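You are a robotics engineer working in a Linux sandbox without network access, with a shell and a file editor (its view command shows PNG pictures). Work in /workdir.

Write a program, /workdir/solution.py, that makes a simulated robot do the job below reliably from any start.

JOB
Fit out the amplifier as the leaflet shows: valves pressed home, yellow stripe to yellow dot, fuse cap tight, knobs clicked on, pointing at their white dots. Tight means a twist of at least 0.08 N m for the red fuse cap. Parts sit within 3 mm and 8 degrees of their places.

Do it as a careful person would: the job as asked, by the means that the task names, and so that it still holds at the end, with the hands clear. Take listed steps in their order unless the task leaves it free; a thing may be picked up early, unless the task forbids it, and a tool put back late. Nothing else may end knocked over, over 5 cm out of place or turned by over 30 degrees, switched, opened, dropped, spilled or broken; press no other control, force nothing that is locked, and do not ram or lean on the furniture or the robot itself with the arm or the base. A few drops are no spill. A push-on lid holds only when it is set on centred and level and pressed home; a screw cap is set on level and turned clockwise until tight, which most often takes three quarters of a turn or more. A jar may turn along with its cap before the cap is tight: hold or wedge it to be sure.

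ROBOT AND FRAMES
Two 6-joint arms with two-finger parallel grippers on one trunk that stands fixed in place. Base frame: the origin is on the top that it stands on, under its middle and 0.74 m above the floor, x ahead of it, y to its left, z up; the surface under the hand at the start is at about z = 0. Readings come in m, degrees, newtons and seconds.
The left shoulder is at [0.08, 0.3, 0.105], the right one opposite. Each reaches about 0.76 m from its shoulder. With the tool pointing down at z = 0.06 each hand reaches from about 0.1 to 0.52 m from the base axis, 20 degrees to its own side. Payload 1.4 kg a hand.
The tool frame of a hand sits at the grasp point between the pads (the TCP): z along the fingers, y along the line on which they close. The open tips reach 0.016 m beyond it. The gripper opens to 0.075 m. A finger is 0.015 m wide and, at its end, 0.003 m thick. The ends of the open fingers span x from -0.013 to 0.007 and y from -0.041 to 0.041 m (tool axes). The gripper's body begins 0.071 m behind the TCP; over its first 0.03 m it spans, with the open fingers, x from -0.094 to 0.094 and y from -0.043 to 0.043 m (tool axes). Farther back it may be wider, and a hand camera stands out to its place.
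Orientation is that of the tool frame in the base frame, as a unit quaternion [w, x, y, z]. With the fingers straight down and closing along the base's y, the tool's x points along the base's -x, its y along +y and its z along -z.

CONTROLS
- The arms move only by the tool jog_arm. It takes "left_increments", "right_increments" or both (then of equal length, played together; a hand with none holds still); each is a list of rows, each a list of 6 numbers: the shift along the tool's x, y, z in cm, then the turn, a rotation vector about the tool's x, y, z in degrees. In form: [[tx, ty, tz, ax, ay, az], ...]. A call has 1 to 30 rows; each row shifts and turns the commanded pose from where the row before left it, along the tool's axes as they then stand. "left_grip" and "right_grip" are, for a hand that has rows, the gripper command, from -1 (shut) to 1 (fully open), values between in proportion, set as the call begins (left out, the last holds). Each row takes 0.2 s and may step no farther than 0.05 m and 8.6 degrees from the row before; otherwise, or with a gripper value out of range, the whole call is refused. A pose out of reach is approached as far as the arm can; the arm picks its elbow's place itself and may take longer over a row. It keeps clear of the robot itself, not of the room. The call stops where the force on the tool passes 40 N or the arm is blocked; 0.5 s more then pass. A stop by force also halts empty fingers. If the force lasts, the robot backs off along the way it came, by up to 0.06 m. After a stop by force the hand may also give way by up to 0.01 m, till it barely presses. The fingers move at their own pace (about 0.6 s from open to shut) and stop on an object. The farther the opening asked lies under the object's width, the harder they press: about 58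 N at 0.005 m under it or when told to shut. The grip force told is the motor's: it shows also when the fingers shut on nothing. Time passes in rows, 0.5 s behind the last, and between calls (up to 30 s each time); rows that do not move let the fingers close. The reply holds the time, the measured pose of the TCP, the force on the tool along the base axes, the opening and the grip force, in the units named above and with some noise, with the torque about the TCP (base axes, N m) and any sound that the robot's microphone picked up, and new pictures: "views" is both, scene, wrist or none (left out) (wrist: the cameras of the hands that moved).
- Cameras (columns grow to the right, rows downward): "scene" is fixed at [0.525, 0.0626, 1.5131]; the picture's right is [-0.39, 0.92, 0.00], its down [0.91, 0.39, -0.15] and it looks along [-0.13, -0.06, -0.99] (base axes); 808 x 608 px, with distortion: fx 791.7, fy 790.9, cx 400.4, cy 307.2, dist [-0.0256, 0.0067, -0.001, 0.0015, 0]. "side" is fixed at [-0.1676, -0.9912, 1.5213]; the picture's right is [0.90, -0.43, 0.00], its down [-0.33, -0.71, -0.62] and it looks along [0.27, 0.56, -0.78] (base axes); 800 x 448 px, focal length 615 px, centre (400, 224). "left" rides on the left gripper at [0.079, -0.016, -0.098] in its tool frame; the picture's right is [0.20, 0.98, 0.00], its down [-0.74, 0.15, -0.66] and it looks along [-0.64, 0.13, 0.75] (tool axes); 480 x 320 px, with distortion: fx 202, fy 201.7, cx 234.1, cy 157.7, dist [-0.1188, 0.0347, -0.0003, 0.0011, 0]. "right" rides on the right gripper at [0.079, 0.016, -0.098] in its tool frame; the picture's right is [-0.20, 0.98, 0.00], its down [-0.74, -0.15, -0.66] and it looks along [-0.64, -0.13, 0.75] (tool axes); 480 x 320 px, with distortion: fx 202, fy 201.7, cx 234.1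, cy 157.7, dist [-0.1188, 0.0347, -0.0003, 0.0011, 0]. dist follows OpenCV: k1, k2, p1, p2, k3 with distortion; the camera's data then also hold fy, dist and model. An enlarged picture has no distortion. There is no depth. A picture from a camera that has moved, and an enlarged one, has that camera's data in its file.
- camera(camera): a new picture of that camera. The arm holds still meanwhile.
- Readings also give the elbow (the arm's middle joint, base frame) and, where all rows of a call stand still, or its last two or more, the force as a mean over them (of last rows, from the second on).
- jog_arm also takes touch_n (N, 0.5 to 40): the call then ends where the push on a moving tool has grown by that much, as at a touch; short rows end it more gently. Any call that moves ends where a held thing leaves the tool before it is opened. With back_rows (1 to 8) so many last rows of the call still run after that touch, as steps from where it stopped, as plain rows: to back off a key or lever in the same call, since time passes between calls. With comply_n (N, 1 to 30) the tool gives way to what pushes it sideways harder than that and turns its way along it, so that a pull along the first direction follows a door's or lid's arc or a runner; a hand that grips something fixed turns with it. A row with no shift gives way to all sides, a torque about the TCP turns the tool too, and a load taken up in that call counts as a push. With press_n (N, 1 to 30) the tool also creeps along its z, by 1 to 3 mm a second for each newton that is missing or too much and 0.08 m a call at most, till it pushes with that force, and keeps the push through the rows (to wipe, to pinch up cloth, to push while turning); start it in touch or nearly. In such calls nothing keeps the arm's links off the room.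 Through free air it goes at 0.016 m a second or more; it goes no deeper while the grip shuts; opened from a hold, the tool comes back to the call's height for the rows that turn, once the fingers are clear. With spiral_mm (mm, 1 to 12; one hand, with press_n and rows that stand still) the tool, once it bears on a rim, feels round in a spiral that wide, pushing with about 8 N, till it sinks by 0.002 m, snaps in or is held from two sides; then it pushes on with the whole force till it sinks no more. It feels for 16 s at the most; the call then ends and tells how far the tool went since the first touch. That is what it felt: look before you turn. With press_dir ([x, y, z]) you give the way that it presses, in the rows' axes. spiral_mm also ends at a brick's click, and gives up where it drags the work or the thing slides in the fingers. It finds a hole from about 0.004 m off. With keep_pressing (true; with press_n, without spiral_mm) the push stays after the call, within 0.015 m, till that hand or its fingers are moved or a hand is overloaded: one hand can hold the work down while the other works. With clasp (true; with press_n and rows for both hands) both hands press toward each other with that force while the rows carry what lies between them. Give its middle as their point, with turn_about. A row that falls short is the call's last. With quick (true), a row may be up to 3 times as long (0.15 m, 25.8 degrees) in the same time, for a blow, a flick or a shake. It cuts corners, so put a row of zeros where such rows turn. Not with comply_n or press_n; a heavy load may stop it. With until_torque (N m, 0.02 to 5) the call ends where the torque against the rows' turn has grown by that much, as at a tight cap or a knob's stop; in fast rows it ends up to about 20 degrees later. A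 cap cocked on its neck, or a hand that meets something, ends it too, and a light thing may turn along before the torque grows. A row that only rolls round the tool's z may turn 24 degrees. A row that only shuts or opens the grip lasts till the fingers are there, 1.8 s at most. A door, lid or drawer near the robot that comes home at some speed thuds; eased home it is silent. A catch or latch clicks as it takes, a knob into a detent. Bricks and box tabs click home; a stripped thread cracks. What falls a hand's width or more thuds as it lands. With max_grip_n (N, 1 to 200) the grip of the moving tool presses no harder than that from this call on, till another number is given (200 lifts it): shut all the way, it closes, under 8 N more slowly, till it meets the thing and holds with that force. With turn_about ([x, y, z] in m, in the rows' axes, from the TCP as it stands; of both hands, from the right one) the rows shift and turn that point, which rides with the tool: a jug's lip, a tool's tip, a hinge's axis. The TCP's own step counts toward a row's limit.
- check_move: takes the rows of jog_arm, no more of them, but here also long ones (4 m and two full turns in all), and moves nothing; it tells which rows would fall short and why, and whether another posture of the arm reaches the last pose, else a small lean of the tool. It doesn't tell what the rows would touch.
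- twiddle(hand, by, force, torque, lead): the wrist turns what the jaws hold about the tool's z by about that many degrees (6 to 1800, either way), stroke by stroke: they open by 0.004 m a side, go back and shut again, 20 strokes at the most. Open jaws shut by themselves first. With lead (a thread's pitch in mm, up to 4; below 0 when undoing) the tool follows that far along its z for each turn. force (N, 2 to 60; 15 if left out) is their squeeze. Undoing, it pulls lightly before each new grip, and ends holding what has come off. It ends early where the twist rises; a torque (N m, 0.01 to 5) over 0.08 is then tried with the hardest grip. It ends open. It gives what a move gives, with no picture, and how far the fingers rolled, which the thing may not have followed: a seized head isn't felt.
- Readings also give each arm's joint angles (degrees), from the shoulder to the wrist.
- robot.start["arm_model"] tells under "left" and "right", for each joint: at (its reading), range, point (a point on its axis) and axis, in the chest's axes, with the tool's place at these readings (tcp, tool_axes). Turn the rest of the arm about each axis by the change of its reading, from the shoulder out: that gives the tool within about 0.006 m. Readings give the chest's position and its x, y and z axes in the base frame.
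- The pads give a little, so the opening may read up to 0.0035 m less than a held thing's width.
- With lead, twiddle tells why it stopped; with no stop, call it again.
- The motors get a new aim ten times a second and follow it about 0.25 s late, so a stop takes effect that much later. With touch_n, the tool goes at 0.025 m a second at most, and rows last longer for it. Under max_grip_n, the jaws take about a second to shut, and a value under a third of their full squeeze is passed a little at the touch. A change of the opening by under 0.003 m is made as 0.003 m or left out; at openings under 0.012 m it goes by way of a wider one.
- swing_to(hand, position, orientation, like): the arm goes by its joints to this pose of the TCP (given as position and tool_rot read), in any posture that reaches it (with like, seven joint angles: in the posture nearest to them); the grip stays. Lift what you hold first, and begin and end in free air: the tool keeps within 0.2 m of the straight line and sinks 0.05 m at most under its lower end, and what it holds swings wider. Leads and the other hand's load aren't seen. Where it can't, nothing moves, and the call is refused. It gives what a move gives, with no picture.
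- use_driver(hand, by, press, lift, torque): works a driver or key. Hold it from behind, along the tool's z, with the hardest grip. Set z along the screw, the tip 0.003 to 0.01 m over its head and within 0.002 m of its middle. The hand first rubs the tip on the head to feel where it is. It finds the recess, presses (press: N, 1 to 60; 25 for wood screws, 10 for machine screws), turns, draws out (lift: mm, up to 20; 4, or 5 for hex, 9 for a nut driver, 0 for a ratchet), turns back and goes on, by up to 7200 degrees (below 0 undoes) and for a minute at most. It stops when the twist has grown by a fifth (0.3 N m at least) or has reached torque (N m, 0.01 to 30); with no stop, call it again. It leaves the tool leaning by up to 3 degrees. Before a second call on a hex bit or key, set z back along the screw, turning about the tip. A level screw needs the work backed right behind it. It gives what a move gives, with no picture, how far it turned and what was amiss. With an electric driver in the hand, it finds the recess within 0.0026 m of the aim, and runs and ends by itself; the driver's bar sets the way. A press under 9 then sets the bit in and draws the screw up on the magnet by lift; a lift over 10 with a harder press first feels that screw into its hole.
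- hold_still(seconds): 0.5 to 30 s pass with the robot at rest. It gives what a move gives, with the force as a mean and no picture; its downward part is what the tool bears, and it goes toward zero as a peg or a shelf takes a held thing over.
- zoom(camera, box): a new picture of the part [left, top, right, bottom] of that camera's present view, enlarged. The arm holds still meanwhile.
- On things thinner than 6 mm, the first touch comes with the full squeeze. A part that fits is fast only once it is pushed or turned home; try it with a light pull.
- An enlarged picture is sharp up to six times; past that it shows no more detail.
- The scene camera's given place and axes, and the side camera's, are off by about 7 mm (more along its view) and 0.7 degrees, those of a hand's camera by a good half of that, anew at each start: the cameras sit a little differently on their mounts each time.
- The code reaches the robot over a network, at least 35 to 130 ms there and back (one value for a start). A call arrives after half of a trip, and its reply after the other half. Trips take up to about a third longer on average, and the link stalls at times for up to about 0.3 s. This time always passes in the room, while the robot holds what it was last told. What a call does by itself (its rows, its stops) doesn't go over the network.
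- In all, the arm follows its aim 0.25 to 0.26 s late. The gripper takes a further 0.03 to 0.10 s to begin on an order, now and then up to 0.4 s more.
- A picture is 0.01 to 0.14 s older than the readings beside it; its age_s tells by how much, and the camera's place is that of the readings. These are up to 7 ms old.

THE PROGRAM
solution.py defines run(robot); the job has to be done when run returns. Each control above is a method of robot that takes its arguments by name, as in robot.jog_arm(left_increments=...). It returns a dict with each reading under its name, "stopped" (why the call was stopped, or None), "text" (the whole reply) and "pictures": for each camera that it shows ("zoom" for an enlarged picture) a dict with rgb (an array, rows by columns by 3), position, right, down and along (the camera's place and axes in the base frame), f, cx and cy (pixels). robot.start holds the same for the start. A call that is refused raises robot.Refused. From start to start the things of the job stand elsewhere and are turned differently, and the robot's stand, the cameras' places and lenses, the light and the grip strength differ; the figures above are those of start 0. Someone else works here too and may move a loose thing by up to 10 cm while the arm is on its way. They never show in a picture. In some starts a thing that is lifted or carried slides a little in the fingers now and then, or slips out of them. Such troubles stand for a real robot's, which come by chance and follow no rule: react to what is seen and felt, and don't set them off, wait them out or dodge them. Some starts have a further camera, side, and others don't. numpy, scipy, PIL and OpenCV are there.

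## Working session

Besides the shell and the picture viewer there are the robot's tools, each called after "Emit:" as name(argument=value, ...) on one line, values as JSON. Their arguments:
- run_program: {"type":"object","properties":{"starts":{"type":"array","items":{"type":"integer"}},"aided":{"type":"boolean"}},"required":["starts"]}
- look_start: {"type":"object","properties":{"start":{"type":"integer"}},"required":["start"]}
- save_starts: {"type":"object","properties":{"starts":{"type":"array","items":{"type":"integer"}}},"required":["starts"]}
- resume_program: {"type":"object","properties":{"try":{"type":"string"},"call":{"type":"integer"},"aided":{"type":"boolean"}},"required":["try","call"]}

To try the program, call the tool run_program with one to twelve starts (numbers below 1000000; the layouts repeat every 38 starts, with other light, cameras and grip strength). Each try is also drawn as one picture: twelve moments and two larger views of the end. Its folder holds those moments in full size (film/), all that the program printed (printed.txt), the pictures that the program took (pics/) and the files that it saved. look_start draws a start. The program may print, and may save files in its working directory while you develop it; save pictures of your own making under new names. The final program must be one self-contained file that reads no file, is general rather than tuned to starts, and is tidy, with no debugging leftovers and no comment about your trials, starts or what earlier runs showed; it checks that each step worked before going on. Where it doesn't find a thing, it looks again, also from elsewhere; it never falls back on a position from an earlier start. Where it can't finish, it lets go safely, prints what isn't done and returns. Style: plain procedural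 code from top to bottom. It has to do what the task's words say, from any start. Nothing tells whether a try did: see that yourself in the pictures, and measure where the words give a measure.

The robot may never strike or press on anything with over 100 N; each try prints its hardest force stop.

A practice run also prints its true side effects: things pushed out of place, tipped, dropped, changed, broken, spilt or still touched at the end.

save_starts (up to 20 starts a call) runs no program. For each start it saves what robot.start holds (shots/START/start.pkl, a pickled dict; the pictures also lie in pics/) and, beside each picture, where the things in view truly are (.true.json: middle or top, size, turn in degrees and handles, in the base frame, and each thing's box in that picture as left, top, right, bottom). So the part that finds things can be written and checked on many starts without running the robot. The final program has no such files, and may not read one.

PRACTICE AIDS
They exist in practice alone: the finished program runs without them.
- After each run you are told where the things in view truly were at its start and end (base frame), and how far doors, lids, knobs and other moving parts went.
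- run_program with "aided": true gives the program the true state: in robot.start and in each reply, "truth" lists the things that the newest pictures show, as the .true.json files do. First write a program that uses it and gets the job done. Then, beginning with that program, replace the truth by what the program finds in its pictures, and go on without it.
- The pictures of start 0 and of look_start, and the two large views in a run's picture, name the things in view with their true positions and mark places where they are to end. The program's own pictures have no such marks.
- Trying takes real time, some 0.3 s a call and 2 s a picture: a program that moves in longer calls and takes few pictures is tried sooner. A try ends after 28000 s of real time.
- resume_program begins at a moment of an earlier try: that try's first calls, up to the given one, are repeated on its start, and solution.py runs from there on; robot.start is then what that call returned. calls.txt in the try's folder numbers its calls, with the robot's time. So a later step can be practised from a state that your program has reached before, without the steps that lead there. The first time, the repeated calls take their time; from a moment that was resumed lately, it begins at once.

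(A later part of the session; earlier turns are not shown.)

```bash
cd /workdir && cat src/a_geometry.py src/b_world.py src/c_motion.py
```

```text
"""Fit out the valve amplifier as its leaflet shows.

The chassis is the measuring standard: the fixed cameras and both arms are
calibrated against its sockets, and all poses (4x4 matrices, metres) live in
the frame that results.  Each part is then found, picked up, set down and
gripped anew where its final grip is out of reach, fitted, and checked.
"""
from types import SimpleNamespace

import cv2
import numpy as np
from scipy import ndimage
from scipy.optimize import least_squares
from scipy.spatial import ConvexHull
from scipy.spatial.transform import Rotation

MM = 0.001
DEG = np.pi / 180
UP = np.array([0.0, 0.0, 1.0])

S = SimpleNamespace()  # what is known of the robot and the table during a run


class Setback(Exception):
    """A step did not work out; the caller looks again and tries anew."""


# ---------------------------------------------------------------- poses

def turn(axis, angle):
    """Rotation(s) about the x (0), y (1) or z (2) axis."""
    angle = np.asarray(angle, float)
    i, j = (axis + 1) % 3, (axis + 2) % 3
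    pose = np.zeros(angle.shape + (4, 4))
    pose[..., axis, axis] = pose[..., 3, 3] = 1
    pose[..., i, i] = pose[..., j, j] = np.cos(angle)
    pose[..., j, i] = np.sin(angle)
    pose[..., i, j] = -pose[..., j, i]
    return pose


def shift(vector):
    vector = np.asarray(vector, float)
    pose = np.tile(np.eye(4), vector.shape[:-1] + (1, 1))
    pose[..., :3, 3] = vector
    return pose


def lifted(pose, height):
    return shift(np.multiply.outer(height, UP)) @ pose


def inverse(pose):
    result = pose.copy()
    result[..., :3, :3] = np.swapaxes(pose[..., :3, :3], -1, -2)
    result[..., :3, 3] = -(result[..., :3, :3] @ pose[..., :3, 3:])[..., 0]
    return result


def carry(pose, points):
    """Points (m, 3) moved by one pose or by many."""
    points = np.asarray(points, float)
    moved = np.atleast_2d(points) @ np.swapaxes(pose[..., :3, :3], -1, -2) + pose[..., None, :3, 3]
    return moved[..., 0, :] if points.ndim == 1 else moved


def from_vector(vector):
    """Pose from a shift and a rotation vector."""
    pose = shift(vector[..., :3])
    pose[..., :3, :3] = Rotation.from_rotvec(vector[..., 3:]).as_matrix()
    return pose


def to_vector(pose):
    return np.concatenate([pose[..., :3, 3], Rotation.from_matrix(pose[..., :3, :3]).as_rotvec()], -1)


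def length(vector):
    return np.linalg.norm(vector, axis=-1)


def unit(vector):
    return vector / np.maximum(length(vector), 1e-12)[..., None]


def wrap(angle):
    return (angle + np.pi) % (2 * np.pi) - np.pi


def heading(pose):
    return np.arctan2(pose[..., 1, 0], pose[..., 0, 0])


def lean(pose):
    """Angle between a pose's z axis and the vertical."""
    return np.arccos(np.clip(pose[..., 2, 2], -1, 1))


def upright(pose):
    """The pose with its lean taken out by the shortest turn."""
    axis = unit(np.cross(pose[:3, 2], UP) + [1e-12, 0, 0])
    result = from_vector(np.r_[0, 0, 0, axis * lean(pose)]) @ pose
    result[:3, 3] = pose[:3, 3]
    return result


def in_batches(function, rows, size=1000):
    """A function of many rows, worked out a batch at a time to save memory."""
    return np.concatenate([function(rows[first:first + size]) for first in range(0, max(len(rows), 1), size)])


def lattice(*axes):
    """All combinations of the given coordinates, one per row."""
    return np.stack(np.meshgrid(*axes, indexing="ij"), -1).reshape(-1, len(axes))


# ---------------------------------------------------------------- arm kinematics

SIDE = {"left": 1.0, "right": -1.0}
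OTHER = {"left": "right", "right": "left"}
UPPER_ARM, FOREARM, WRIST = 0.264, np.array([0.245, 0.0, 0.06]), 0.074
FLANGE = turn(1, np.pi / 2) @ shift([0.044, 0.0, 0.1663])
FINGERTIP = 17.5 * MM * UP  # in the tool frame
STIFFNESS = np.array([80.0, 80.0, 80.0, 10.0, 10.0, 10.0])  # N m / rad
LINK_MASS = np.array([1.47, 0.98, 0.87, 0.7])
JOINT_AXIS = (2, 1, 1, 1, 2, 0)
LOW = np.array([-148, -88, -88, -88, -88, -118]) * DEG
HIGH = np.array([148, 118, 85, 88, 88, 118]) * DEG


def shoulder(hand):
    return np.array([0.06, 0.3 * SIDE[hand], 0.105])


def link_frames(hand, joints):
    """Nominal frames of the six joints, then of the tool."""
    steps = (shoulder(hand), [0.02, 0, 0], [0, 0, UPPER_ARM], FOREARM, [WRIST, 0, 0], [0, 0, 0])
    frames = [np.eye(4)]
    for k, step in enumerate(steps):
        frames.append(frames[-1] @ shift(step) @ turn(JOINT_AXIS[k], joints[..., k]))
    return frames[1:] + [frames[-1] @ FLANGE]


def nominal_joints(hand, pose):
    """Joint angles for a tool pose, and whether the arm is long enough for it."""
    wrist = pose @ inverse(FLANGE)
    reach = wrist[..., :3, 3] - shoulder(hand)
    swing = np.arctan2(reach[..., 1], reach[..., 0])
    axes = turn(2, -swing) @ wrist
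    pitch = np.arctan2(-axes[..., 2, 0], axes[..., 0, 0])
    out = np.hypot(reach[..., 0], reach[..., 1]) - 0.02 - WRIST * np.cos(pitch)
    up = reach[..., 2] + WRIST * np.sin(pitch)
    span, fore = np.hypot(out, up), length(FOREARM)
    at_shoulder = (UPPER_ARM ** 2 + span ** 2 - fore ** 2) / (2 * UPPER_ARM * span)
    at_elbow = (span ** 2 - UPPER_ARM ** 2 - fore ** 2) / (2 * UPPER_ARM * fore)
    second = np.arctan2(out, up) - np.arccos(np.clip(at_shoulder, -1, 1))
    third = np.arccos(np.clip(at_elbow, -1, 1)) - np.arctan2(FOREARM[0], FOREARM[2])
    joints = np.stack([swing, second, third, wrap(pitch - second - third),
                       np.arcsin(np.clip(axes[..., 1, 0], -1, 1)),
                       np.arctan2(-axes[..., 1, 2], axes[..., 1, 1])], -1)
    return joints, np.abs(at_elbow) < 1


def joint_torques(frames, point, force):
    """Torque about each joint of a force that acts at a point."""
    return np.stack([(np.cross(point - frame[..., :3, 3], force) * frame[..., :3, axis]).sum(-1)
                     for frame, axis in zip(frames, JOINT_AXIS)], -1)


def gravity_torques(hand, joints):
    frames = link_frames(hand, joints)
    origin = [frame[..., :3, 3] for frame in frames]
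    centres = ((origin[1] + origin[2]) / 2, (origin[2] + origin[3]) / 2, origin[4],
               carry(frames[6], [-0.044, 0, -0.1]))
    return sum(joint_torques(frames, centre, -9.8 * mass * UP) * (np.arange(6) <= last)
               for centre, mass, last in zip(centres, LINK_MASS, (1, 2, 3, 5)))


def true_frames(hand, joints, errors=None):
    """Where the links truly are at these joint readings.

    `errors` has four rows: joint zeros, joint sag per N m, the pose error of
    the arm's base, and that of the camera's mount.
    """
    zero, sag, base, _ = S.arm[hand].errors if errors is None else errors
    base = shift(shoulder(hand)) @ from_vector(base) @ shift(-shoulder(hand))
    return [base @ frame for frame in link_frames(hand, joints + zero + sag * gravity_torques(hand, joints))]


def tool_at(hand, joints):
    return true_frames(hand, joints)[6]


def joints_for(hand, pose):
    """Joint readings at which the tool truly has a pose, and their room to the joint limits."""
    zero, sag, base, _ = S.arm[hand].errors
    base = shift(shoulder(hand)) @ from_vector(base) @ shift(-shoulder(hand))
    joints, reached = nominal_joints(hand, inverse(base) @ pose)
    joints = joints - zero - sag * gravity_torques(hand, joints - zero)
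    straight = joints[..., 2] + np.arctan2(FOREARM[0], FOREARM[2]) - 12 * DEG
    room = np.minimum(np.minimum(joints - LOW, HIGH - joints).min(-1), straight)
    return joints, np.where(reached, room, -1.0)


# ---------------------------------------------------------------- shapes

# The chassis frame has x along the long side and y toward the transformers.
PLATE, SOCKET_TOP, HOLDER_TOP, SHAFT_TOP = 52 * MM, 66 * MM, 74 * MM, 68 * MM
SOCKETS = np.array([[x, y, SOCKET_TOP / MM] for x, y in
                    ((-124, 6), (-66, 6), (-8, 6), (50, 6), (118, 6), (-124, -58), (-60, -58))]) * MM
HOLDER = np.array([-4 * MM, -58 * MM, HOLDER_TOP])
SHAFTS = np.array([[x, -58, SHAFT_TOP / MM] for x in (44, 85, 126)]) * MM
YELLOW_DOTS = SOCKETS - [0, 13.5 * MM, 0]
WHITE_DOTS = np.array([[x, -39 * MM, PLATE] for x in SHAFTS[:, 0]])
LEAD, THREAD = 1.5 * MM, 4.5 * MM  # how far the fuse cap goes down in one turn, and in all
BLOCK_TOP = 18 * MM
HOLES = {"large block": lattice((-33, 33), (-70, 0, 70), [18]) * MM, "small block": np.array([[-27, 0, 18]]) * MM}
FUSE_HOLE = np.array([33, 0, 18]) * MM
CELL, CLUTTER_TOP = 2 * MM, 26 * MM


def box(x, y, z, rounding=0.0):
    """A solid from its spans in mm; `rounding` rounds its upright edges."""
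    spans = np.array([x, y, z]) * MM
    return spans.mean(1), (spans[:, 1] - spans[:, 0]) / 2, rounding * MM


def rod(radius, bottom, top, x=0.0, y=0.0):
    return box((x - radius, x + radius), (y - radius, y + radius), (bottom, top), radius)


SOLIDS = {
    "tall": [rod(16, 0, 22), rod(14.5, 22, 91), rod(10, -13, 0)],
    "short": [rod(16, 0, 22), rod(14, 22, 58), rod(10, -13, 0)],
    "fat": [rod(16, 0, 102), rod(19.5, 32, 80), rod(22, 44, 70), rod(10, -13, 0)],
    "can": [rod(19.5, 0, 79)],
    "fuse": [rod(3, 0, 32)],
    "cap": [rod(13, 0, 26)],
    "knob": [rod(12, 0, 18)],
    "large block": [box((-60, 60), (-100, 100), (0, 18))],
    "small block": [box((-56, 56), (-28, 28), (0, 18))],
    "chassis": ([box((-164, 164), (-112, 112), (0, PLATE / MM + 2)), rod(8, 0, HOLDER_TOP / MM, *HOLDER[:2] / MM)]
                + [box(x, (50, 105), (0, 104), 5) for x in ((-144, -72), (-56, 16), (54, 143))]
                + [rod(17, 0, z, x, y) for x, y, z in SOCKETS / MM]
                + [rod(3, 0, z, x, y) for x, y, z in SHAFTS / MM]),
    "leaflet": [box((-220, 220), (-10, 305), (-120, 8))],
    "clutter": [box((0, 760), (0, 1600), (0, CLUTTER_TOP / MM))],
    "mast": [rod(60, 0, 80), rod(45, 0, 900)],
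    "pedestal": [rod(38, -105, 35), box((-40, 40), (-100, 100), (-105, -97))],
    "upper arm": [box((-32, 32), (-42, 42), (-32, 300), 15)],
    "forearm": [box((-35, 40), (-40, 40), (-35, 90), 10), box((0, 215), (-34, 34), (25, 92), 10)],
    "hand": [box((-150, 110), (-70, 70), (-280, 20), 30)],
}
CORNERS = {kind: np.concatenate([centre + half * lattice((-1, 1), (-1, 1), (-1, 1)) for centre, half, _ in solids])
           for kind, solids in SOLIDS.items()}


def thing(kind, pose, **more):
    """A thing on the table: `checked` from close by, `home` once it is fitted.

    Its stripe or pointer lies toward +x; that `mark` is unseen (so guessed), rough or exact.
    """
    return SimpleNamespace(kind=kind, pose=pose, checked=False, mark="unseen", home=False, **more)


def solid_distance(solids, points):
    """Signed distance of points from a set of solids."""
    nearest = np.inf
    for centre, half, rounding in solids:
        x, y, z = (np.abs(points[..., k] - centre[k]) - half[k] for k in range(3))
        x, y = x + rounding, y + rounding
        flat = np.hypot(np.maximum(x, 0), np.maximum(y, 0)) + np.minimum(np.maximum(x, y), 0) - rounding
        solid = np.hypot(np.maximum(flat, 0), np.maximum(z, 0)) + np.minimum(np.maximum(flat, z), 0)
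        nearest = np.minimum(nearest, solid)
    return nearest


def clutter_distance(item, points):
    """Distance of points from the things that are no part of the job, as mapped on the table."""
    cells = np.clip(np.rint(points[:, :2] / CELL).astype(int), 0, np.array(item.map.shape) - 1)
    flat, z = item.map[cells[:, 0], cells[:, 1]], points[:, 2] - CLUTTER_TOP
    return np.hypot(np.maximum(flat, 0), np.maximum(z, 0)) + np.minimum(np.maximum(flat, z), 0)


def corners(item):
    return carry(item.pose, CORNERS[item.kind])


def gap(points, radii, things, table=0.0, enough=0.05):
    """Least gap between each set of balls (n, m, 3) and the things or the table, if not enough."""
    flat, size = points.reshape(-1, 3), np.broadcast_to(radii, points.shape[:-1]).ravel()
    low, high = np.ascontiguousarray(flat.T) - size - enough, np.ascontiguousarray(flat.T) + size + enough
    least, most, nearest = low.min(1, initial=9), high.max(1, initial=-9), flat[:, 2] - table
    for item in things:
        hull = corners(item)
        start, end = hull.min(0), hull.max(0)
        if (start < most).all() and (end > least).all():
            near = np.flatnonzero((low[2] < end[2]) & (low[0] < end[0]) & (high[0] > start[0])
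                                  & (low[1] < end[1]) & (high[1] > start[1]))
            local = carry(inverse(item.pose), flat[near])
            found = clutter_distance(item, local) if item.kind == "clutter" else solid_distance(SOLIDS[item.kind], local)
            nearest[near] = np.minimum(nearest[near], found)
    return (nearest - size).reshape(points.shape[:-1]).min(-1, initial=enough)


def finger_back(z):
    """The x of a finger's slanting edge at this z, both in mm in the tool frame."""
    return np.interp(z, (-52, -36, -10, 16), (-93, -55, -30, -6))


def finger_balls(opening):
    """Rows of x, y, z and radius that outline the fingers in the tool frame."""
    rows = []
    for z in (16.5, 11, 5, -2, -10, -18, -26, -35, -44, -53):
        radius = np.interp(z, (-43, -25, -10, 16), (10, 6, 3, 1.5))
        front, back = 6.5 - radius, finger_back(z) + radius
        for x in np.linspace(front, back, int((front - back) / (4 + 1.2 * radius)) + 2):
            rows += [(x, side * (opening / MM / 2 + radius), z, radius) for side in (-1, 1)]
    return np.array(rows) * MM


def body_balls(hand):
    """Balls that outline the rest of the gripper and its camera."""
    rows = [(x, y, -72, 14) for x in (-82, -57, -32, -6) for y in (-32, -11, 11, 32)]
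    rows += [(-44, 0, z, 32) for z in (-105, -135, -165)] + [(-80, 0, -96, 18)]
    rows += [(x, -SIDE[hand] * x / 5, -117 + x / 10, 8) for x in (0, 15, 30, 45, 60)]
    return np.array(rows + [(87, -18 * SIDE[hand], -108, 21)]) * MM


def part_balls(kind):
    """Balls that outline a round part in its own frame."""
    rows = []
    for centre, half, radius in SOLIDS[kind]:
        rim = min(radius, 5 * MM)
        for z in np.linspace(rim - half[2], half[2] - rim, int(half[2] / (8 * MM)) + 2) + centre[2]:
            rows += [(*(radius - rim) * np.array([np.cos(a), np.sin(a)]), z, rim) for a in np.arange(8) * np.pi / 4]
    return np.array(rows)


ARM_BALLS = {1: [(0, 0, 150, 42), (0, 0, 205, 45), (0, 0, 264, 55)],
             2: [(0, 0, 50, 52), (50, 0, 60, 42), (95, 0, 60, 38), (140, 0, 60, 38), (185, 0, 60, 40), (245, 0, 60, 48)],
             3: [(37, 0, 0, 38), (74, 0, 0, 36), (74, 0, 42, 36), (74, 0, 80, 38)]}


def arm_things(hand, joints):
    frames = true_frames(hand, joints)
    return [thing("upper arm", frames[1]), thing("forearm", frames[2]), thing("hand", frames[6])]


def fixed_things():
    """The robot's mast and the pedestals of its arms."""
    pedestals = [shift(shoulder(hand) + S.arm[hand].errors[2, :3]) for hand in SIDE]
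    middle = np.mean([S.arm[hand].errors[2, :3] for hand in SIDE], 0)
    return [thing("mast", shift(middle))] + [thing("pedestal", pose) for pose in pedestals]


def arm_balls(hand, joints, balls):
    """The link frames, and centres and radii of balls for the whole arm, first those that ride on the tool."""
    frames = true_frames(hand, joints)
    groups = [(6, np.vstack([balls, body_balls(hand)]))] + [(k, np.array(rows) * MM) for k, rows in ARM_BALLS.items()]
    return (frames, np.concatenate([carry(frames[k], rows[:, :3]) for k, rows in groups], -2),
            np.concatenate([rows[:, 3] for _, rows in groups]))


def own_gap(frames, points, radii):
    """Least gap between an arm and the robot's own body."""
    riding = slice(-sum(map(len, ARM_BALLS.values())))
    upper, fore = ((solid_distance(SOLIDS[kind], carry(inverse(frame), points[..., riding, :])) - radii[riding]).min(-1)
                   for kind, frame in (("upper arm", frames[1]), ("forearm", frames[2])))
    return np.minimum(upper, gap(points, radii, fixed_things(), -1.0, 0.08)) * (fore > 8 * MM)


def clearance(hand, joints, balls, things, enough=0.05):
    """Least gap to the things at each row of joint readings; the robot keeps a wider margin to itself.

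    `balls` is what rides on the tool besides the gripper's body: fingers and load.
    """
    if len(joints) > 500:
        return in_batches(lambda some: clearance(hand, some, balls, things, enough), joints, 500)
    frames, points, radii = arm_balls(hand, joints, balls)
    own = np.interp(own_gap(frames, points, radii) / MM, (0, 8, 45, 70), (-10, 0, 8, 50)) * MM
    return np.minimum(own, gap(points, radii, things, 0.0, enough))


# ---------------------------------------------------------------- moving

HEADROOM = 0.13  # all loose things are lower than this
LEEWAY = np.array([0.8, 1.2, 1.2, 2.5, 2.5, 2.5]) * DEG  # how far an aim may lead a joint in free air


def read_pose(reply, hand):
    pose = shift(reply[hand + "_position"])
    pose[:3, :3] = Rotation.from_quat(reply[hand + "_tool_rot"], scalar_first=True).as_matrix()
    return pose


def take_in(reply):
    for hand, arm in S.arm.items():
        arm.joints = nominal_joints(hand, read_pose(reply, hand))[0]
        arm.opening = reply[hand + "_grip_width"]
    S.reply, S.clicked = reply, S.clicked or "snap" in str(reply.get("heard"))


def tool(hand):
    return tool_at(hand, S.arm[hand].joints)


def subdivided(start, end, step):
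    """Joint rows from just after `start` to `end`, none farther apart than `step`."""
    return np.linspace(start, end, int(np.abs(end - start).max() / step) + 2)[1:]


def row_poses(hand, start, end, pace):
    """Nominal tool poses, one per row, along a straight line in joint space."""
    poses = link_frames(hand, np.vstack([start, subdivided(start, end, 0.25 * DEG)]))[6]
    steps = to_vector(inverse(poses[:-1]) @ poses[1:])
    effort = np.maximum(length(steps[:, :3]) / 0.04, length(steps[:, 3:]) / (7.5 * DEG))
    effort = np.r_[0, np.cumsum(np.maximum(effort, np.abs(end - start).max() / len(steps) / (9 * DEG)))] / pace
    shares = np.interp(np.linspace(0, effort[-1], int(effort[-1]) + 2)[1:], effort, np.linspace(0, 1, len(effort)))
    return list(link_frames(hand, start + shares[:, None] * (end - start))[6])


def send(hand, aims, pace=1.0, **options):
    """Lead the commanded joints through these aims; a repeated aim makes a pause."""
    arm = S.arm[hand]
    poses = [link_frames(hand, arm.aim)[6]]
    for start, end in zip([arm.aim] + list(aims), aims):
        poses += row_poses(hand, start, end, pace)
    poses = np.array(poses)
    rows = (to_vector(inverse(poses[:-1]) @ poses[1:]) * np.repeat([100, 1 / DEG], 3)).tolist()
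    arm.aim = np.array(aims[-1])
    for first in range(0, len(rows), 30):
        take_in(S.robot.jog_arm(**{hand + "_increments": rows[first:first + 30]}, **options))
        reason = S.reply["stopped"] or next((told for key, told in S.reply.items() if "out of reach" in key), None)
        if reason:
            command(hand, arm.joints)
            raise Setback(f"the {hand} arm stopped: {reason}")


def command(hand, joints):
    """State the joints' aim outright; rows only add to it, and their small errors add up."""
    pose, S.arm[hand].aim = link_frames(hand, joints)[6], joints
    try:
        take_in(S.robot.swing_to(hand=hand, position=pose[:3, 3].tolist(), like=S.reply[hand + "_joint angles"],
                                 orientation=Rotation.from_matrix(pose[:3, :3]).as_quat(scalar_first=True).tolist()))
    except S.robot.Refused as error:
        log('SWING REFUSED', error)  # dev
        take_in(S.robot.hold_still(seconds=0.5))


def set_jaws(hand, opening, force=200):
    arm = S.arm[hand]
    arm.asked = opening
    send(hand, [arm.aim], **{hand + "_grip": float(np.clip(opening / 0.0375 - 1, -1, 1))}, max_grip_n=force)


def load_balls(hand):
    """Balls for the fingers as they stand and for what they hold."""
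    arm = S.arm[hand]
    balls = finger_balls(max(arm.opening, arm.asked))
    if arm.held:
        load = part_balls(arm.held.kind)
        balls = np.vstack([balls, np.c_[carry(arm.hold, load[:, :3]), load[:, 3]]])
    return balls


def obstacles(hand, *spared):
    spared = spared + tuple(arm.held for arm in S.arm.values())
    things = [item for item in S.things if not any(item is other for other in spared)]
    return things + arm_things(OTHER[hand], S.arm[OTHER[hand]].joints)


def lowest(hand, joints, balls):
    """Height of the lowest point of the hand and its load."""
    balls, tools = np.vstack([balls, body_balls(hand)]), tool_at(hand, joints)
    return (tools[..., 2, :3] @ balls[:, :3].T - balls[:, 3]).min(-1) + tools[..., 2, 3]


def plan_path(hand, start, end, margin, climb):
    """Joint waypoints that keep a margin to everything, by growing trees from both ends.

    Away from its ends the path climbs (metres per radian) over whatever may stand about unseen.
    """
    balls, things = load_balls(hand), obstacles(hand)
    ends = np.array([start, end])
    at_ends, low_ends = clearance(hand, ends, balls, things) - 2 * MM, lowest(hand, ends, balls) - 2 * MM
    weights = np.array([1.0, 1.0, 0.8, 0.5, 0.4, 0.3])

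    def free_part(a, b):
        rows = subdivided(a * weights, b * weights, 1.2 * DEG) / weights
        from_ends = length((rows[:, None] - ends) * weights)
        needed = np.minimum(margin, (at_ends + 0.05 * from_ends).min(1))
        height = np.minimum(HEADROOM, (low_ends + climb * from_ends).min(1))
        blocked = np.flatnonzero((clearance(hand, rows, balls, things) < needed) | (lowest(hand, rows, balls) < height))
        return rows[:max(blocked[0] - 1, 0)] if len(blocked) else rows, not len(blocked)

    def grow(tree, target):
        parent = length((np.array([node for node, _ in tree]) - target) * weights).argmin()
        rows, reached = free_part(tree[parent][0], target)
        if len(rows):
            tree.append((rows[-1], parent))
        return len(rows) > 0, reached

    def branch(tree):
        nodes, index = [], len(tree) - 1
        while index is not None:
            node, index = tree[index]
            nodes.append(node)
        return nodes

    if free_part(start, end)[1]:
        return [end]
    trees = [(start, None)], [(end, None)]
    for attempt in range(500):
        one, other = trees[attempt % 2], trees[1 - attempt % 2]
        spread = min(8 + attempt / 2, 60) * DEG
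        target = one[0][0] + S.random.uniform(0, 0.6) * (other[0][0] - one[0][0]) + S.random.normal(0, spread, 6)
        target = np.clip(target, LOW + 4 * DEG, HIGH - 4 * DEG)
        target[2] = max(target[2], -60 * DEG)
        if grow(one, target)[0] and grow(other, one[-1][0])[1]:
            break
    else:
        return None
    path = branch(trees[0])[::-1] + branch(trees[1])[1:]
    for _ in range(30):
        i, j = np.sort(S.random.uniform(0, len(path) - 1, 2))
        a, b = (path[int(k)] + k % 1 * (path[int(k) + 1] - path[int(k)]) for k in (i, j))
        if int(i) < int(j) and free_part(a, b)[1]:
            path = path[:int(i) + 1] + [a, b] + path[int(j) + 1:]
    kept = [0]
    while kept[-1] < len(path) - 1:
        kept.append(next(k for k in range(len(path) - 1, kept[-1], -1)
                         if k == kept[-1] + 1 or free_part(path[kept[-1]], path[k])[1]))
    return [path[k] for k in kept[1:]]


def travel(hand, joints):
    """Go to these joint readings round whatever is in the way."""
    arm = S.arm[hand]
    for margin, climb in ((0.03, 0.2), (0.02, 0.05), (0.01, 0.0)):
        path = plan_path(hand, arm.aim, joints, margin, climb)
        if path:
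            arm.refuge = None
            send(hand, np.repeat(path, 2, axis=0))
            if np.abs(arm.aim - arm.joints).max() > 0.8 * DEG:
                was = (arm.aim - arm.joints) / DEG  # dev
                command(hand, joints)
                log('  resync', hand, was, (arm.aim - arm.joints) / DEG)  # dev
            arm.refuge = tool(hand)  # where to draw back to after a setback
            return
    raise Setback(f"no free path for the {hand} arm")


def parked(hand, swing=125):
    return np.array([swing * SIDE[hand], -15, 10, 75, 0, 0]) * DEG


def park(hand, swing=125):
    if np.abs(S.arm[hand].aim - parked(hand, swing)).max() > DEG:
        travel(hand, parked(hand, swing))


def between(start, end, step=0.012):
    """Poses along a straight line from just after `start` to `end`."""
    change = to_vector(inverse(start) @ end)
    count = int(max(length(change[:3]) / step, length(change[3:]) / (4 * DEG))) + 2
    return start @ from_vector(np.linspace(0, 1, count)[1:, None] * change)


def nearest_joints(hand, pose):
    """Joint readings for a pose; where it is just out of reach, the fingertips keep to it and the tool leans."""
    joints, room = joints_for(hand, pose)
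    if room > 0.5 * DEG:
        return joints
    low, high = np.maximum(LOW + DEG, [-9, -9, -64 * DEG, -9, -9, -9]), HIGH - DEG

    def misfit(trial):
        change = to_vector(shift(-FINGERTIP) @ inverse(pose) @ tool_at(hand, trial) @ shift(FINGERTIP))
        return change / np.repeat([1.5 * MM, 10 * DEG], 3)

    fit = least_squares(misfit, np.clip(joints, low + 0.01, high - 0.01), bounds=(low, high))
    if length(fit.fun) > 1:
        raise Setback(f"a pose is out of the {hand} arm's reach")
    return fit.x


def glide(hand, pose, pace=0.3):
    """Move the tool along a straight line."""
    arm = S.arm[hand]
    joints = [nearest_joints(hand, step) for step in between(tool(hand), pose)]
    send(hand, joints + np.clip(arm.aim - arm.joints, -0.5 * DEG, 0.5 * DEG), pace)


def steer(hand, pose, point=(0.0, 0.0, 0.0), tolerance=0.7 * MM):
    """Correct the tool's pose till a point on it is in place, the height counting less; returns what is left."""
    arm, wanted = S.arm[hand], nearest_joints(hand, pose)
    for corrections in range(7):
        miss = length((carry(tool(hand), point) - carry(pose, point)) * [1, 1, 0.5])
        if miss < tolerance or corrections == 6:
            return miss
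        send(hand, [wanted + np.clip(arm.aim - wanted + 0.8 * (wanted - arm.joints), -LEEWAY, LEEWAY)])


def bearing(hand, pose, point, force, twist=0.0):
    """The joint aim with which the tool, held up at this pose, presses down at a point and twists about the vertical."""
    joints = joints_for(hand, pose)[0]
    frames = true_frames(hand, joints)
    upward = np.array([frame[2, axis] for frame, axis in zip(frames, JOINT_AXIS)])
    return joints + (joint_torques(frames, carry(pose, point), -force * UP) + twist * upward) / STIFFNESS
```

```bash
cd /workdir && cat src/g_planning.py src/h_survey.py
```

```text
# ---------------------------------------------------------------- choosing grips and places

# Ways to grip each part: at which height, how far toward the fingertips, how wide it is there (mm), and a cost.
GRIPS = {"tall": [(38, 7, 29, 0), (52, 7, 29, 0), (66, 7, 29, 0), (52, 11.5, 29, 1), (11, 11.5, 32, 1)],
         "short": [(38, 7, 28, 0), (38, 11.5, 28, 1), (11, 11.5, 32, 1)],
         "fat": [(58, 5, 44, 0), (58, 11, 44, 1), (11, 11.5, 32, 1.5)],
         "can": [(52, 7, 39, 0), (67, 7, 39, 0)],
         "fuse": [(28, 11, 6, 0)], "cap": [(19, 9, 26, 0)], "knob": [(12, 9, 24, 0)]}
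SQUEEZE = {"tall": 50, "short": 50, "fat": 50, "can": 11, "fuse": 18, "cap": 28, "knob": 50}  # N
STEPS = 36
SPINS = np.arange(STEPS) * 2 * np.pi / STEPS
TILTS = np.array([0, 10, 20, 32, 45, 56, 67, 78, 90, 105, 120, 135, 148]) * DEG
MARKED = VALVES + ("knob",)  # parts whose spin matters
# How far above its seat a part first touches the chassis, and where else it may catch on the way down (mm).
LEDGES = {"tall": (13,), "short": (13,), "fat": (13,), "can": (72, 35, 14), "fuse": (18,), "cap": (17, 7), "knob": (12,)}


def grip_families(kind):
    """For each way to grip a part: tool poses in its frame by azimuth and tilt, the width, and the cost."""
    families = []
    for height, depth, width, cost in GRIPS[kind]:
        grips = shift(height * MM * UP) @ turn(1, np.pi + np.r_[TILTS, -TILTS[1:]]) @ shift(-depth * MM * UP)
        balls = np.vstack([finger_balls((width + 1) * MM), body_balls("left")])
        grips = grips[(solid_distance(SOLIDS[kind], carry(grips, balls[:, :3])) > balls[:, 3]).all(1)]
        families.append((turn(2, SPINS)[:, None] @ grips, width * MM, cost))
    return families


def backed_off(hand, kind, poses, grips):
    """Tool poses from which open fingers slide straight onto a part; pitched outward where the wrist needs it."""
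    down, across = np.maximum(-grips[..., 2, 2], 1e-3), np.maximum(length(grips[..., :2, 2]), 1e-3)
    over_top = (HEIGHT[kind] + 10 * MM + 6 * MM * across - carry(grips, FINGERTIP)[..., 2]) / down
    distance = np.minimum(over_top, (GRIPS[kind][0][2] / 2 + 12) * MM / across + 10 * MM)
    plain = poses @ grips @ shift(np.multiply.outer(-distance, UP))
    tip = carry(plain, FINGERTIP)
    pivot = shift(tip) @ turn(2, np.arctan2(*(tip - shoulder(hand)).T[1::-1]).T)
    pitched = pivot @ turn(1, -12 * DEG) @ inverse(pivot) @ plain
    return np.where((joints_for(hand, plain)[1] > 5 * DEG)[..., None, None], plain, pitched)


def grip_costs(hand, item, poses, grips, rise, opening):
    """How awkward it is to take or leave a part at poses with grips; infinite where it cannot be done.

    The part has to `rise` straight up, and the fingers need room to stand at an `opening`.
    """
    poses, grips = np.broadcast_arrays(poses, grips)
    tools = poses @ grips
    costs, able = np.full(tools.shape[:-2], np.inf), nominal_joints(hand, tools)[1] & (tools[..., 2, 2] < 0.3)
    able &= (carry(tools, body_balls(hand)[:, :3])[..., 2] > 0.01).all(-1)
    tools, backed = tools[able], backed_off(hand, item.kind, poses[able], grips[able])
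    joints, room = joints_for(hand, np.stack([tools, backed, lifted(tools, rise)]))
    room = np.minimum(room, 82 * DEG - np.abs(joints[..., 4])).min(0)
    free = np.where((room > 2.5 * DEG) & (np.ptp(joints, axis=0).max(-1) < 50 * DEG), np.inf, 0.0)
    things = [other for other in S.things if other is not item] + arm_things(OTHER[hand], parked(OTHER[hand]))
    for along in (0.0, 1.0, 0.5):
        left = free > MM
        rows = joints[0][left] + along * (joints[1][left] - joints[0][left])
        free[left] = np.minimum(free[left], clearance(hand, rows, finger_balls(opening), things, 0.012) - 3 * MM * along)
    found = np.maximum(1.5 - room / (7 * DEG), 0) ** 2 + np.maximum(1.6 - free / (5 * MM), 0) ** 2
    for rows in joints[:2, free > MM]:
        found[free > MM] += 3 * np.clip((0.05 - own_gap(*arm_balls(hand, rows, finger_balls(opening)))) / 0.03, 0, 1)
    for failed in S.shunned:
        apart = length((tools - failed)[..., :3, 3]) / 0.02 + length((tools - failed)[..., :3, 2]) / 0.4
        found += 4 * np.exp(-apart ** 2)
    costs[able] = np.where(free > MM, found, np.inf)
    return costs


def leaving_costs(hand, item, sites, grips, width):
    """Costs, by site, spin and grip, of setting a part down; the first site is its seat in the amplifier."""
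    tilt = np.arccos(np.clip(-grips[..., 2, 2], -1, 1))
    costs = []
    for number, site in enumerate(sites):
        poses = site @ turn(2, SPINS) if grips.ndim == 2 else site
        rise = (7 + LEDGES[item.kind][0]) * MM if number == 0 else 0.02
        slant = tilt / (30 * DEG) if number == 0 else tilt / (90 * DEG) * (lean(site) < 1)
        costs.append(grip_costs(hand, item, poses, grips, rise, width + 8 * MM) + slant ** 2)
    return np.array(costs)


def table_spots(item, count):
    """Free places on the table, spread out, the nearest to the amplifier first."""
    spots = lattice(np.arange(0.16, 0.5, 0.02), np.arange(-0.5, 0.5, 0.02), [0])
    room = gap(spots[:, None] + 0.02 * UP, 0.0, [other for other in S.things if other is not item] + fixed_things(), -1.0, 0.1)
    spots = spots[room > 0.035 + HEIGHT[item.kind] / 2]
    merit, chosen = -length(spots - S.chassis.pose[:3, 3]) - np.abs(spots[:, 1]), []
    while len(chosen) < count and np.isfinite(merit).any():
        chosen.append(spots[merit.argmax()])
        merit[length(spots - chosen[-1]) < 0.07] = -np.inf
    return chosen


def resting_sites(item, choice):
    """Poses in which a part may be set down on its way: none, upright ones, or also lying ones."""
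    sites = []
    if choice > 0 and item.kind in VALVES:
        others = [other for other in solid_things(item) if other.kind not in HOLES]
        sites += [hole for hole in holes() if overlap("can", hole, others) < 0]
    elif choice > 0 and item.kind == "fuse":
        sites += [block.pose @ shift(FUSE_HOLE - 14 * MM * UP) for block in S.things if block.kind == "small block"]
    elif choice > 0:
        sites += [shift(spot) for spot in table_spots(item, 6)]
    if choice > 1:
        lying = resting(item.kind, LEANS[item.kind][0] * DEG if item.kind in VALVES else np.pi / 2)
        sites += [shift(spot) @ turn(2, angle) @ lying for spot in table_spots(item, 5) for angle in SPINS[::6]]
    return sites


def prospects(item, seat, choice):
    """Sites for a part, and the costs of the rest of its way: from each site and spin, and from each grip.

    A valve is seated only once its stripe has shown plainly, in the hand or standing in a block.  So the
    costs by hand and grip come twice: with the stripe's place exactly known, and without.
    """
    sites, families = [seat] + resting_sites(item, choice), grip_families(item.kind)
    costs = np.concatenate([np.stack([leaving_costs(hand, item, sites, grips, width) + cost / 2 for hand in SIDE], 1)
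                            for grips, width, cost in families], -1).astype(np.float32)
    spun = np.stack([np.roll(costs, -k, 2) for k in range(STEPS)], 1)  # site, spin, hand, azimuth, tilt
    remaining = np.full((len(sites), STEPS), np.inf, np.float32)
    remaining[0, :1 if item.kind in MARKED else STEPS] = 0
    seating = (spun[0] + remaining[0, :, None, None, None]).min(0)
    cameras = carry(np.concatenate([grips for grips, _, _ in families], 1), S.arm["left"].mount[:3, 3] * [1, 0, 1])
    in_hand = unit(cameras - np.array([16, 0, 11]) * MM)[..., 0] > 0.33
    toward = [unit(shoulder(nearer_first(site[:3, 3])[0]) - site[:3, 3]) for site in sites]
    on_site = np.array([((site @ turn(2, SPINS))[:, :3, 0] @ way > 0.1) & (lean(site) < 1) for site, way in zip(sites, toward)])
    for _ in range(5):
        detour = (spun[1:] + remaining[1:, :, None, None, None]).min((0, 1), initial=np.inf)
        sure = np.minimum(detour, seating)
        unsure = np.where(in_hand | (item.kind not in VALVES), sure, detour)
        remaining[1:] = 3 + (spun[1:] + np.where(on_site[1:, :, None, None, None], sure, unsure)).min((2, 3, 4))
    return sites, remaining, sure, unsure


def nearer_first(point):
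    return sorted(SIDE, key=lambda hand: length(point - shoulder(hand)))


def plan(item, seat):
    """The first grip on the cheapest way to a part's seat, with set-downs and new grips where needed."""
    families, plays = grip_families(item.kind), (7 * MM, 3.5 * MM)
    taking = np.array([[np.hstack([grip_costs(hand, item, item.pose, grips, 0.022, width + 2 * play) + cost / 2
                                   for grips, width, cost in families]) + (play < 5 * MM) for hand in SIDE]
                       for play in plays])
    if not np.isfinite(taking).any():
        return None
    for choice in range(3):
        _, _, sure, unsure = prospects(item, seat, choice)
        total = taking + (sure if item.mark == "exact" and lean(item.pose) < 1 else unsure)
        if total.min() < taking.min() + 4 + 7 * choice:
            break
    play, hand, azimuth, tilt = np.unravel_index(total.argmin(), total.shape)
    grip, width = [(grip, width) for grips, width, _ in families for grip in grips[azimuth]][tilt]
    route = SimpleNamespace(cost=total.min(), item=item, hand=list(SIDE)[hand], grip=grip, width=width,
                            opening=width + 2 * plays[play], seat=seat, tries=0)
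    return route if np.isfinite(route.cost) else None


def choose_place(route):
    """The best pose in which to leave the part as it is now held, and whether that is its seat.

    After two failures the seat is left for another grip, after three only the table will do.
    """
    item, grip = route.item, inverse(S.arm[route.hand].hold)
    for choice in range(3):
        sites, remaining, _, _ = prospects(item, route.seat, choice)
        remaining[1:] = np.minimum(remaining[1:], 99)
        remaining[0] += np.inf if route.tries > 2 or (item.kind in MARKED and item.mark != "exact") else 0
        remaining[[route.tries > 3 and in_block(item.kind, site) is not None for site in sites]] = np.inf
        total = leaving_costs(route.hand, item, sites, grip, route.width) + remaining
        site, spin = np.unravel_index(total.argmin(), total.shape)
        if total.min() < (4 + 7 * choice if choice < 2 else np.inf):
            return sites[site] @ turn(2, SPINS[spin]), site == 0
    raise Setback(f"there is no place for the {NAMES[item.kind]}")


def in_block(kind, pose):
    """The block in which a part at this pose stands, if any."""
    return next((item for item in S.things if item.kind in HOLES and overlap(kind, lifted(pose, -0.02), [item]) > 0), None)


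NAMES = {"tall": "tall valve", "short": "short valve", "fat": "fat valve", "can": "screening can", "fuse": "fuse",
         "cap": "fuse cap", "knob": "knob"}


def seats():
    """The parts' kinds and seats, in the chassis frame, in the order of the leaflet's steps."""
    valves = zip(["tall"] * 4 + ["fat"] + ["short"] * 2, shift(SOCKETS) @ turn(2, -np.pi / 2))
    cans = [("can", shift([x, y, PLATE])) for x, y, _ in SOCKETS[5:]]
    fuse = [("fuse", shift(HOLDER - 18 * MM * UP)), ("cap", shift(HOLDER - 7 * MM * UP))]
    knobs = [("knob", shift(shaft - 12 * MM * UP) @ turn(2, np.pi / 2)) for shaft in SHAFTS]
    return list(valves) + cans + fuse + knobs


# ---------------------------------------------------------------- taking stock

PARTS = [kind for kind in STOCK if kind not in HOLES]
BELIEF = dict.fromkeys(PARTS, 0.3) | {"can": 0.45}  # the least score of a part that is truly there


def close_look(hand, item):
    return look(hand, around(corners(item), 8 * MM))


def forget(item):
    S.things, S.last_seen = [other for other in S.things if other is not item], item.pose[:3, 3]


def refute(item):
    """Forget a thing that was never there, and do not find it there again."""
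    S.things = [other for other in S.things if other is not item]
    S.ghosts.append(item)


def lookouts(target, distances, flattest):
    """A hand, the nearer if it can, and safe joint readings from which its camera sees a point."""
    for count, farther, enough in ((6000, 0.0, 20), (30000, 0.08, 20), (30000, 0.16, 1)):
        for hand in nearer_first(target):
            balls, things = load_balls(hand), S.things + arm_things(OTHER[hand], parked(OTHER[hand]))
            choices = viewpoints(hand, target, (distances[0], distances[1] + farther), flattest, count, 20 * DEG)
            choices = choices[lowest(hand, choices, balls) > HEADROOM][:300]
            choices = choices[clearance(hand, choices, balls, things) > 0.03]
            if len(choices) >= enough:
                park(OTHER[hand])
                return hand, choices
    return None, None


def inspect(item, height=0.0):
    """Look at a part from side after side till its kind, pose and mark are known; forget it if it is not there.

    Returns how well the pictures agree with it.  A doubt of its `height` may be given.
    """
    hand, choices = lookouts(middle(item), (0.2, 0.32), (65 if item.kind in VALVES else 45) * DEG)
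    item.checked = True
    if not hand:
        return 0.0
    band = carry(item.pose, rings(SOLIDS[item.kind][0][2] / MM + 2, [11 if item.kind in VALVES else 17], 24))
    rays = unit(hand_camera(hand, choices)[:, None, :3, 3] - band)
    steps = band[:, None] + rays[:, :, None] * np.geomspace(3 * MM, 0.12, 12)[:, None]
    shown = np.maximum((rays * unit(band - band.mean(0))).sum(-1), 0) ** 0.5
    shown *= gap(steps, 0.0, solid_things(item), 0.0, 0.0) > -MM
    seen, views, tipped = np.zeros(len(band)), [], lean(item.pose) > 10 * DEG
    while len(views) < 4:
        weights = np.r_[1 + 20 * (item.mark == "rough"), np.ones(len(band) - 1)]  # the stripe should be at the first
        best = (np.maximum(shown - seen, 0) @ weights - 0.7 * length(choices - S.arm[hand].aim)).argmax()
        seen = np.maximum(seen, shown[best])
        travel(hand, choices[best])
        views.append(look(hand, around(corners(item), 0.02)))
        kinds = VALVES if item.kind in VALVES and not tipped and not item.home else [item.kind]
        trials = [thing(kind, item.pose, stands_for=item) for kind in kinds]
        scores = [refit(trial, views, 2 * MM, height + slack(item) * (len(views) > 1)) for trial in trials]
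        item.kind, item.pose = kinds[np.argmax(scores)], trials[np.argmax(scores)].pose
        score = max(scores) if max(scores) > 0.6 else settle(item, views, 2.5 * MM, height + slack(item))
        before = item.pose
        found = item.kind in MARKED and any([measure_spin(item, view) for view in views])
        steps = -round(heading(inverse(before) @ item.pose) / (15 * DEG))
        shown, seen = np.roll(shown, steps, 1), np.roll(seen, steps)
        to_see = shown[:, 0].max() > 0.6 > seen[0] if item.mark == "rough" else (shown - seen).max() > 0.5
        if len(views) > (tipped or score < 0.5) and (item.kind not in MARKED or item.mark == "exact" or not to_see
                                                     or score < BELIEF[item.kind]):
            break
    if not found and (item.mark == "unseen" or seen[0] > 0.6):
        hidden = ndimage.gaussian_filter1d(seen, 3, mode="wrap").argmin()
        item.pose, item.mark = item.pose @ turn(2, hidden * 15 * DEG), "unseen"
    log('inspect', item.kind, len(views), [round(v, 2) for v in scores], round(score, 2), item.mark, getattr(item, 'profile', 0), versus(item, views[-1]))  # dev
    if score < BELIEF[item.kind]:
        refute(item)
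    return score


def scan(views):
    """Add the missing things that these views show."""
    find(views, HOLES, 0.4)
    find(views, PARTS, 0.5)
    if any(map(missing, VALVES)):
        find_in_holes(views)
    find(views, PARTS, 0.38, steep=True)
    log('scan', views[0].camera, ' '.join('%s%d' % (item.kind[:2], 100 * getattr(item, 'score', 0)) for item in S.things if item.kind in PARTS and not item.checked), 'missing', [kind for kind in STOCK if missing(kind)])  # dev


def inspect_new():
    for item in sorted((item for item in S.things if item.kind in PARTS and not item.checked), key=lambda item: -item.pose[1, 3]):
        inspect(item)


def overview(swing=125):
    """Take stock with the scene camera, the arms out of the way, and look closely at what is new; returns the view."""
    for hand in SIDE:
        park(hand, swing)
    views = [look("scene")]
    for hand in filter(lambda hand: S.arm[hand].held, SIDE):
        S.arm[hand].held.pose = held_pose(hand)
    for item in solid_things(*(arm.held for arm in S.arm.values())):
        if item.kind in STOCK and not item.home and in_sight(views[0], corners(item), solid_things(item)).mean() > 0.5:
            trial = thing(item.kind, item.pose, stands_for=item)
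            score = refit(trial, [closer(views, item)], 1.5 * MM)
            if score < 0.3 or length(middle(trial) - middle(item)) > 6 * MM:
                log('gone', item.kind, round(score, 2), length(middle(trial) - middle(item)) * 1000, versus(item))  # dev
                forget(item)
    scan(views)
    if swing == 125:
        map_clutter(views[0])
    inspect_new()
    return views[0]


def survey(kinds=tuple(STOCK)):
    """Take stock; while things of these kinds are missing, look again from elsewhere."""
    view = overview()
    if any(map(missing, kinds)):
        overview(50)
    spots = lattice(np.arange(0.08, 0.66, 0.18), np.arange(-0.6, 0.65, 0.2), [0.02])
    hidden = np.array([1 - in_sight(view, spot + rings(60, [0]), solid_things() + fixed_things()).mean() for spot in spots])
    for spot in [S.last_seen * [1, 1, 0.5], *spots[np.argsort(length(spots - S.last_seen) - 0.4 * hidden)]]:
        hand, choices = lookouts(spot, (0.3, 0.4), 45 * DEG) if any(map(missing, kinds)) else (None, None)
        if hand:
            travel(hand, choices[length(choices - S.arm[hand].aim).argmin()])
            scan([look(hand)])
            inspect_new()
    S.ghosts = S.ghosts if not any(map(missing, kinds)) else []
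    map_clutter(view)
```

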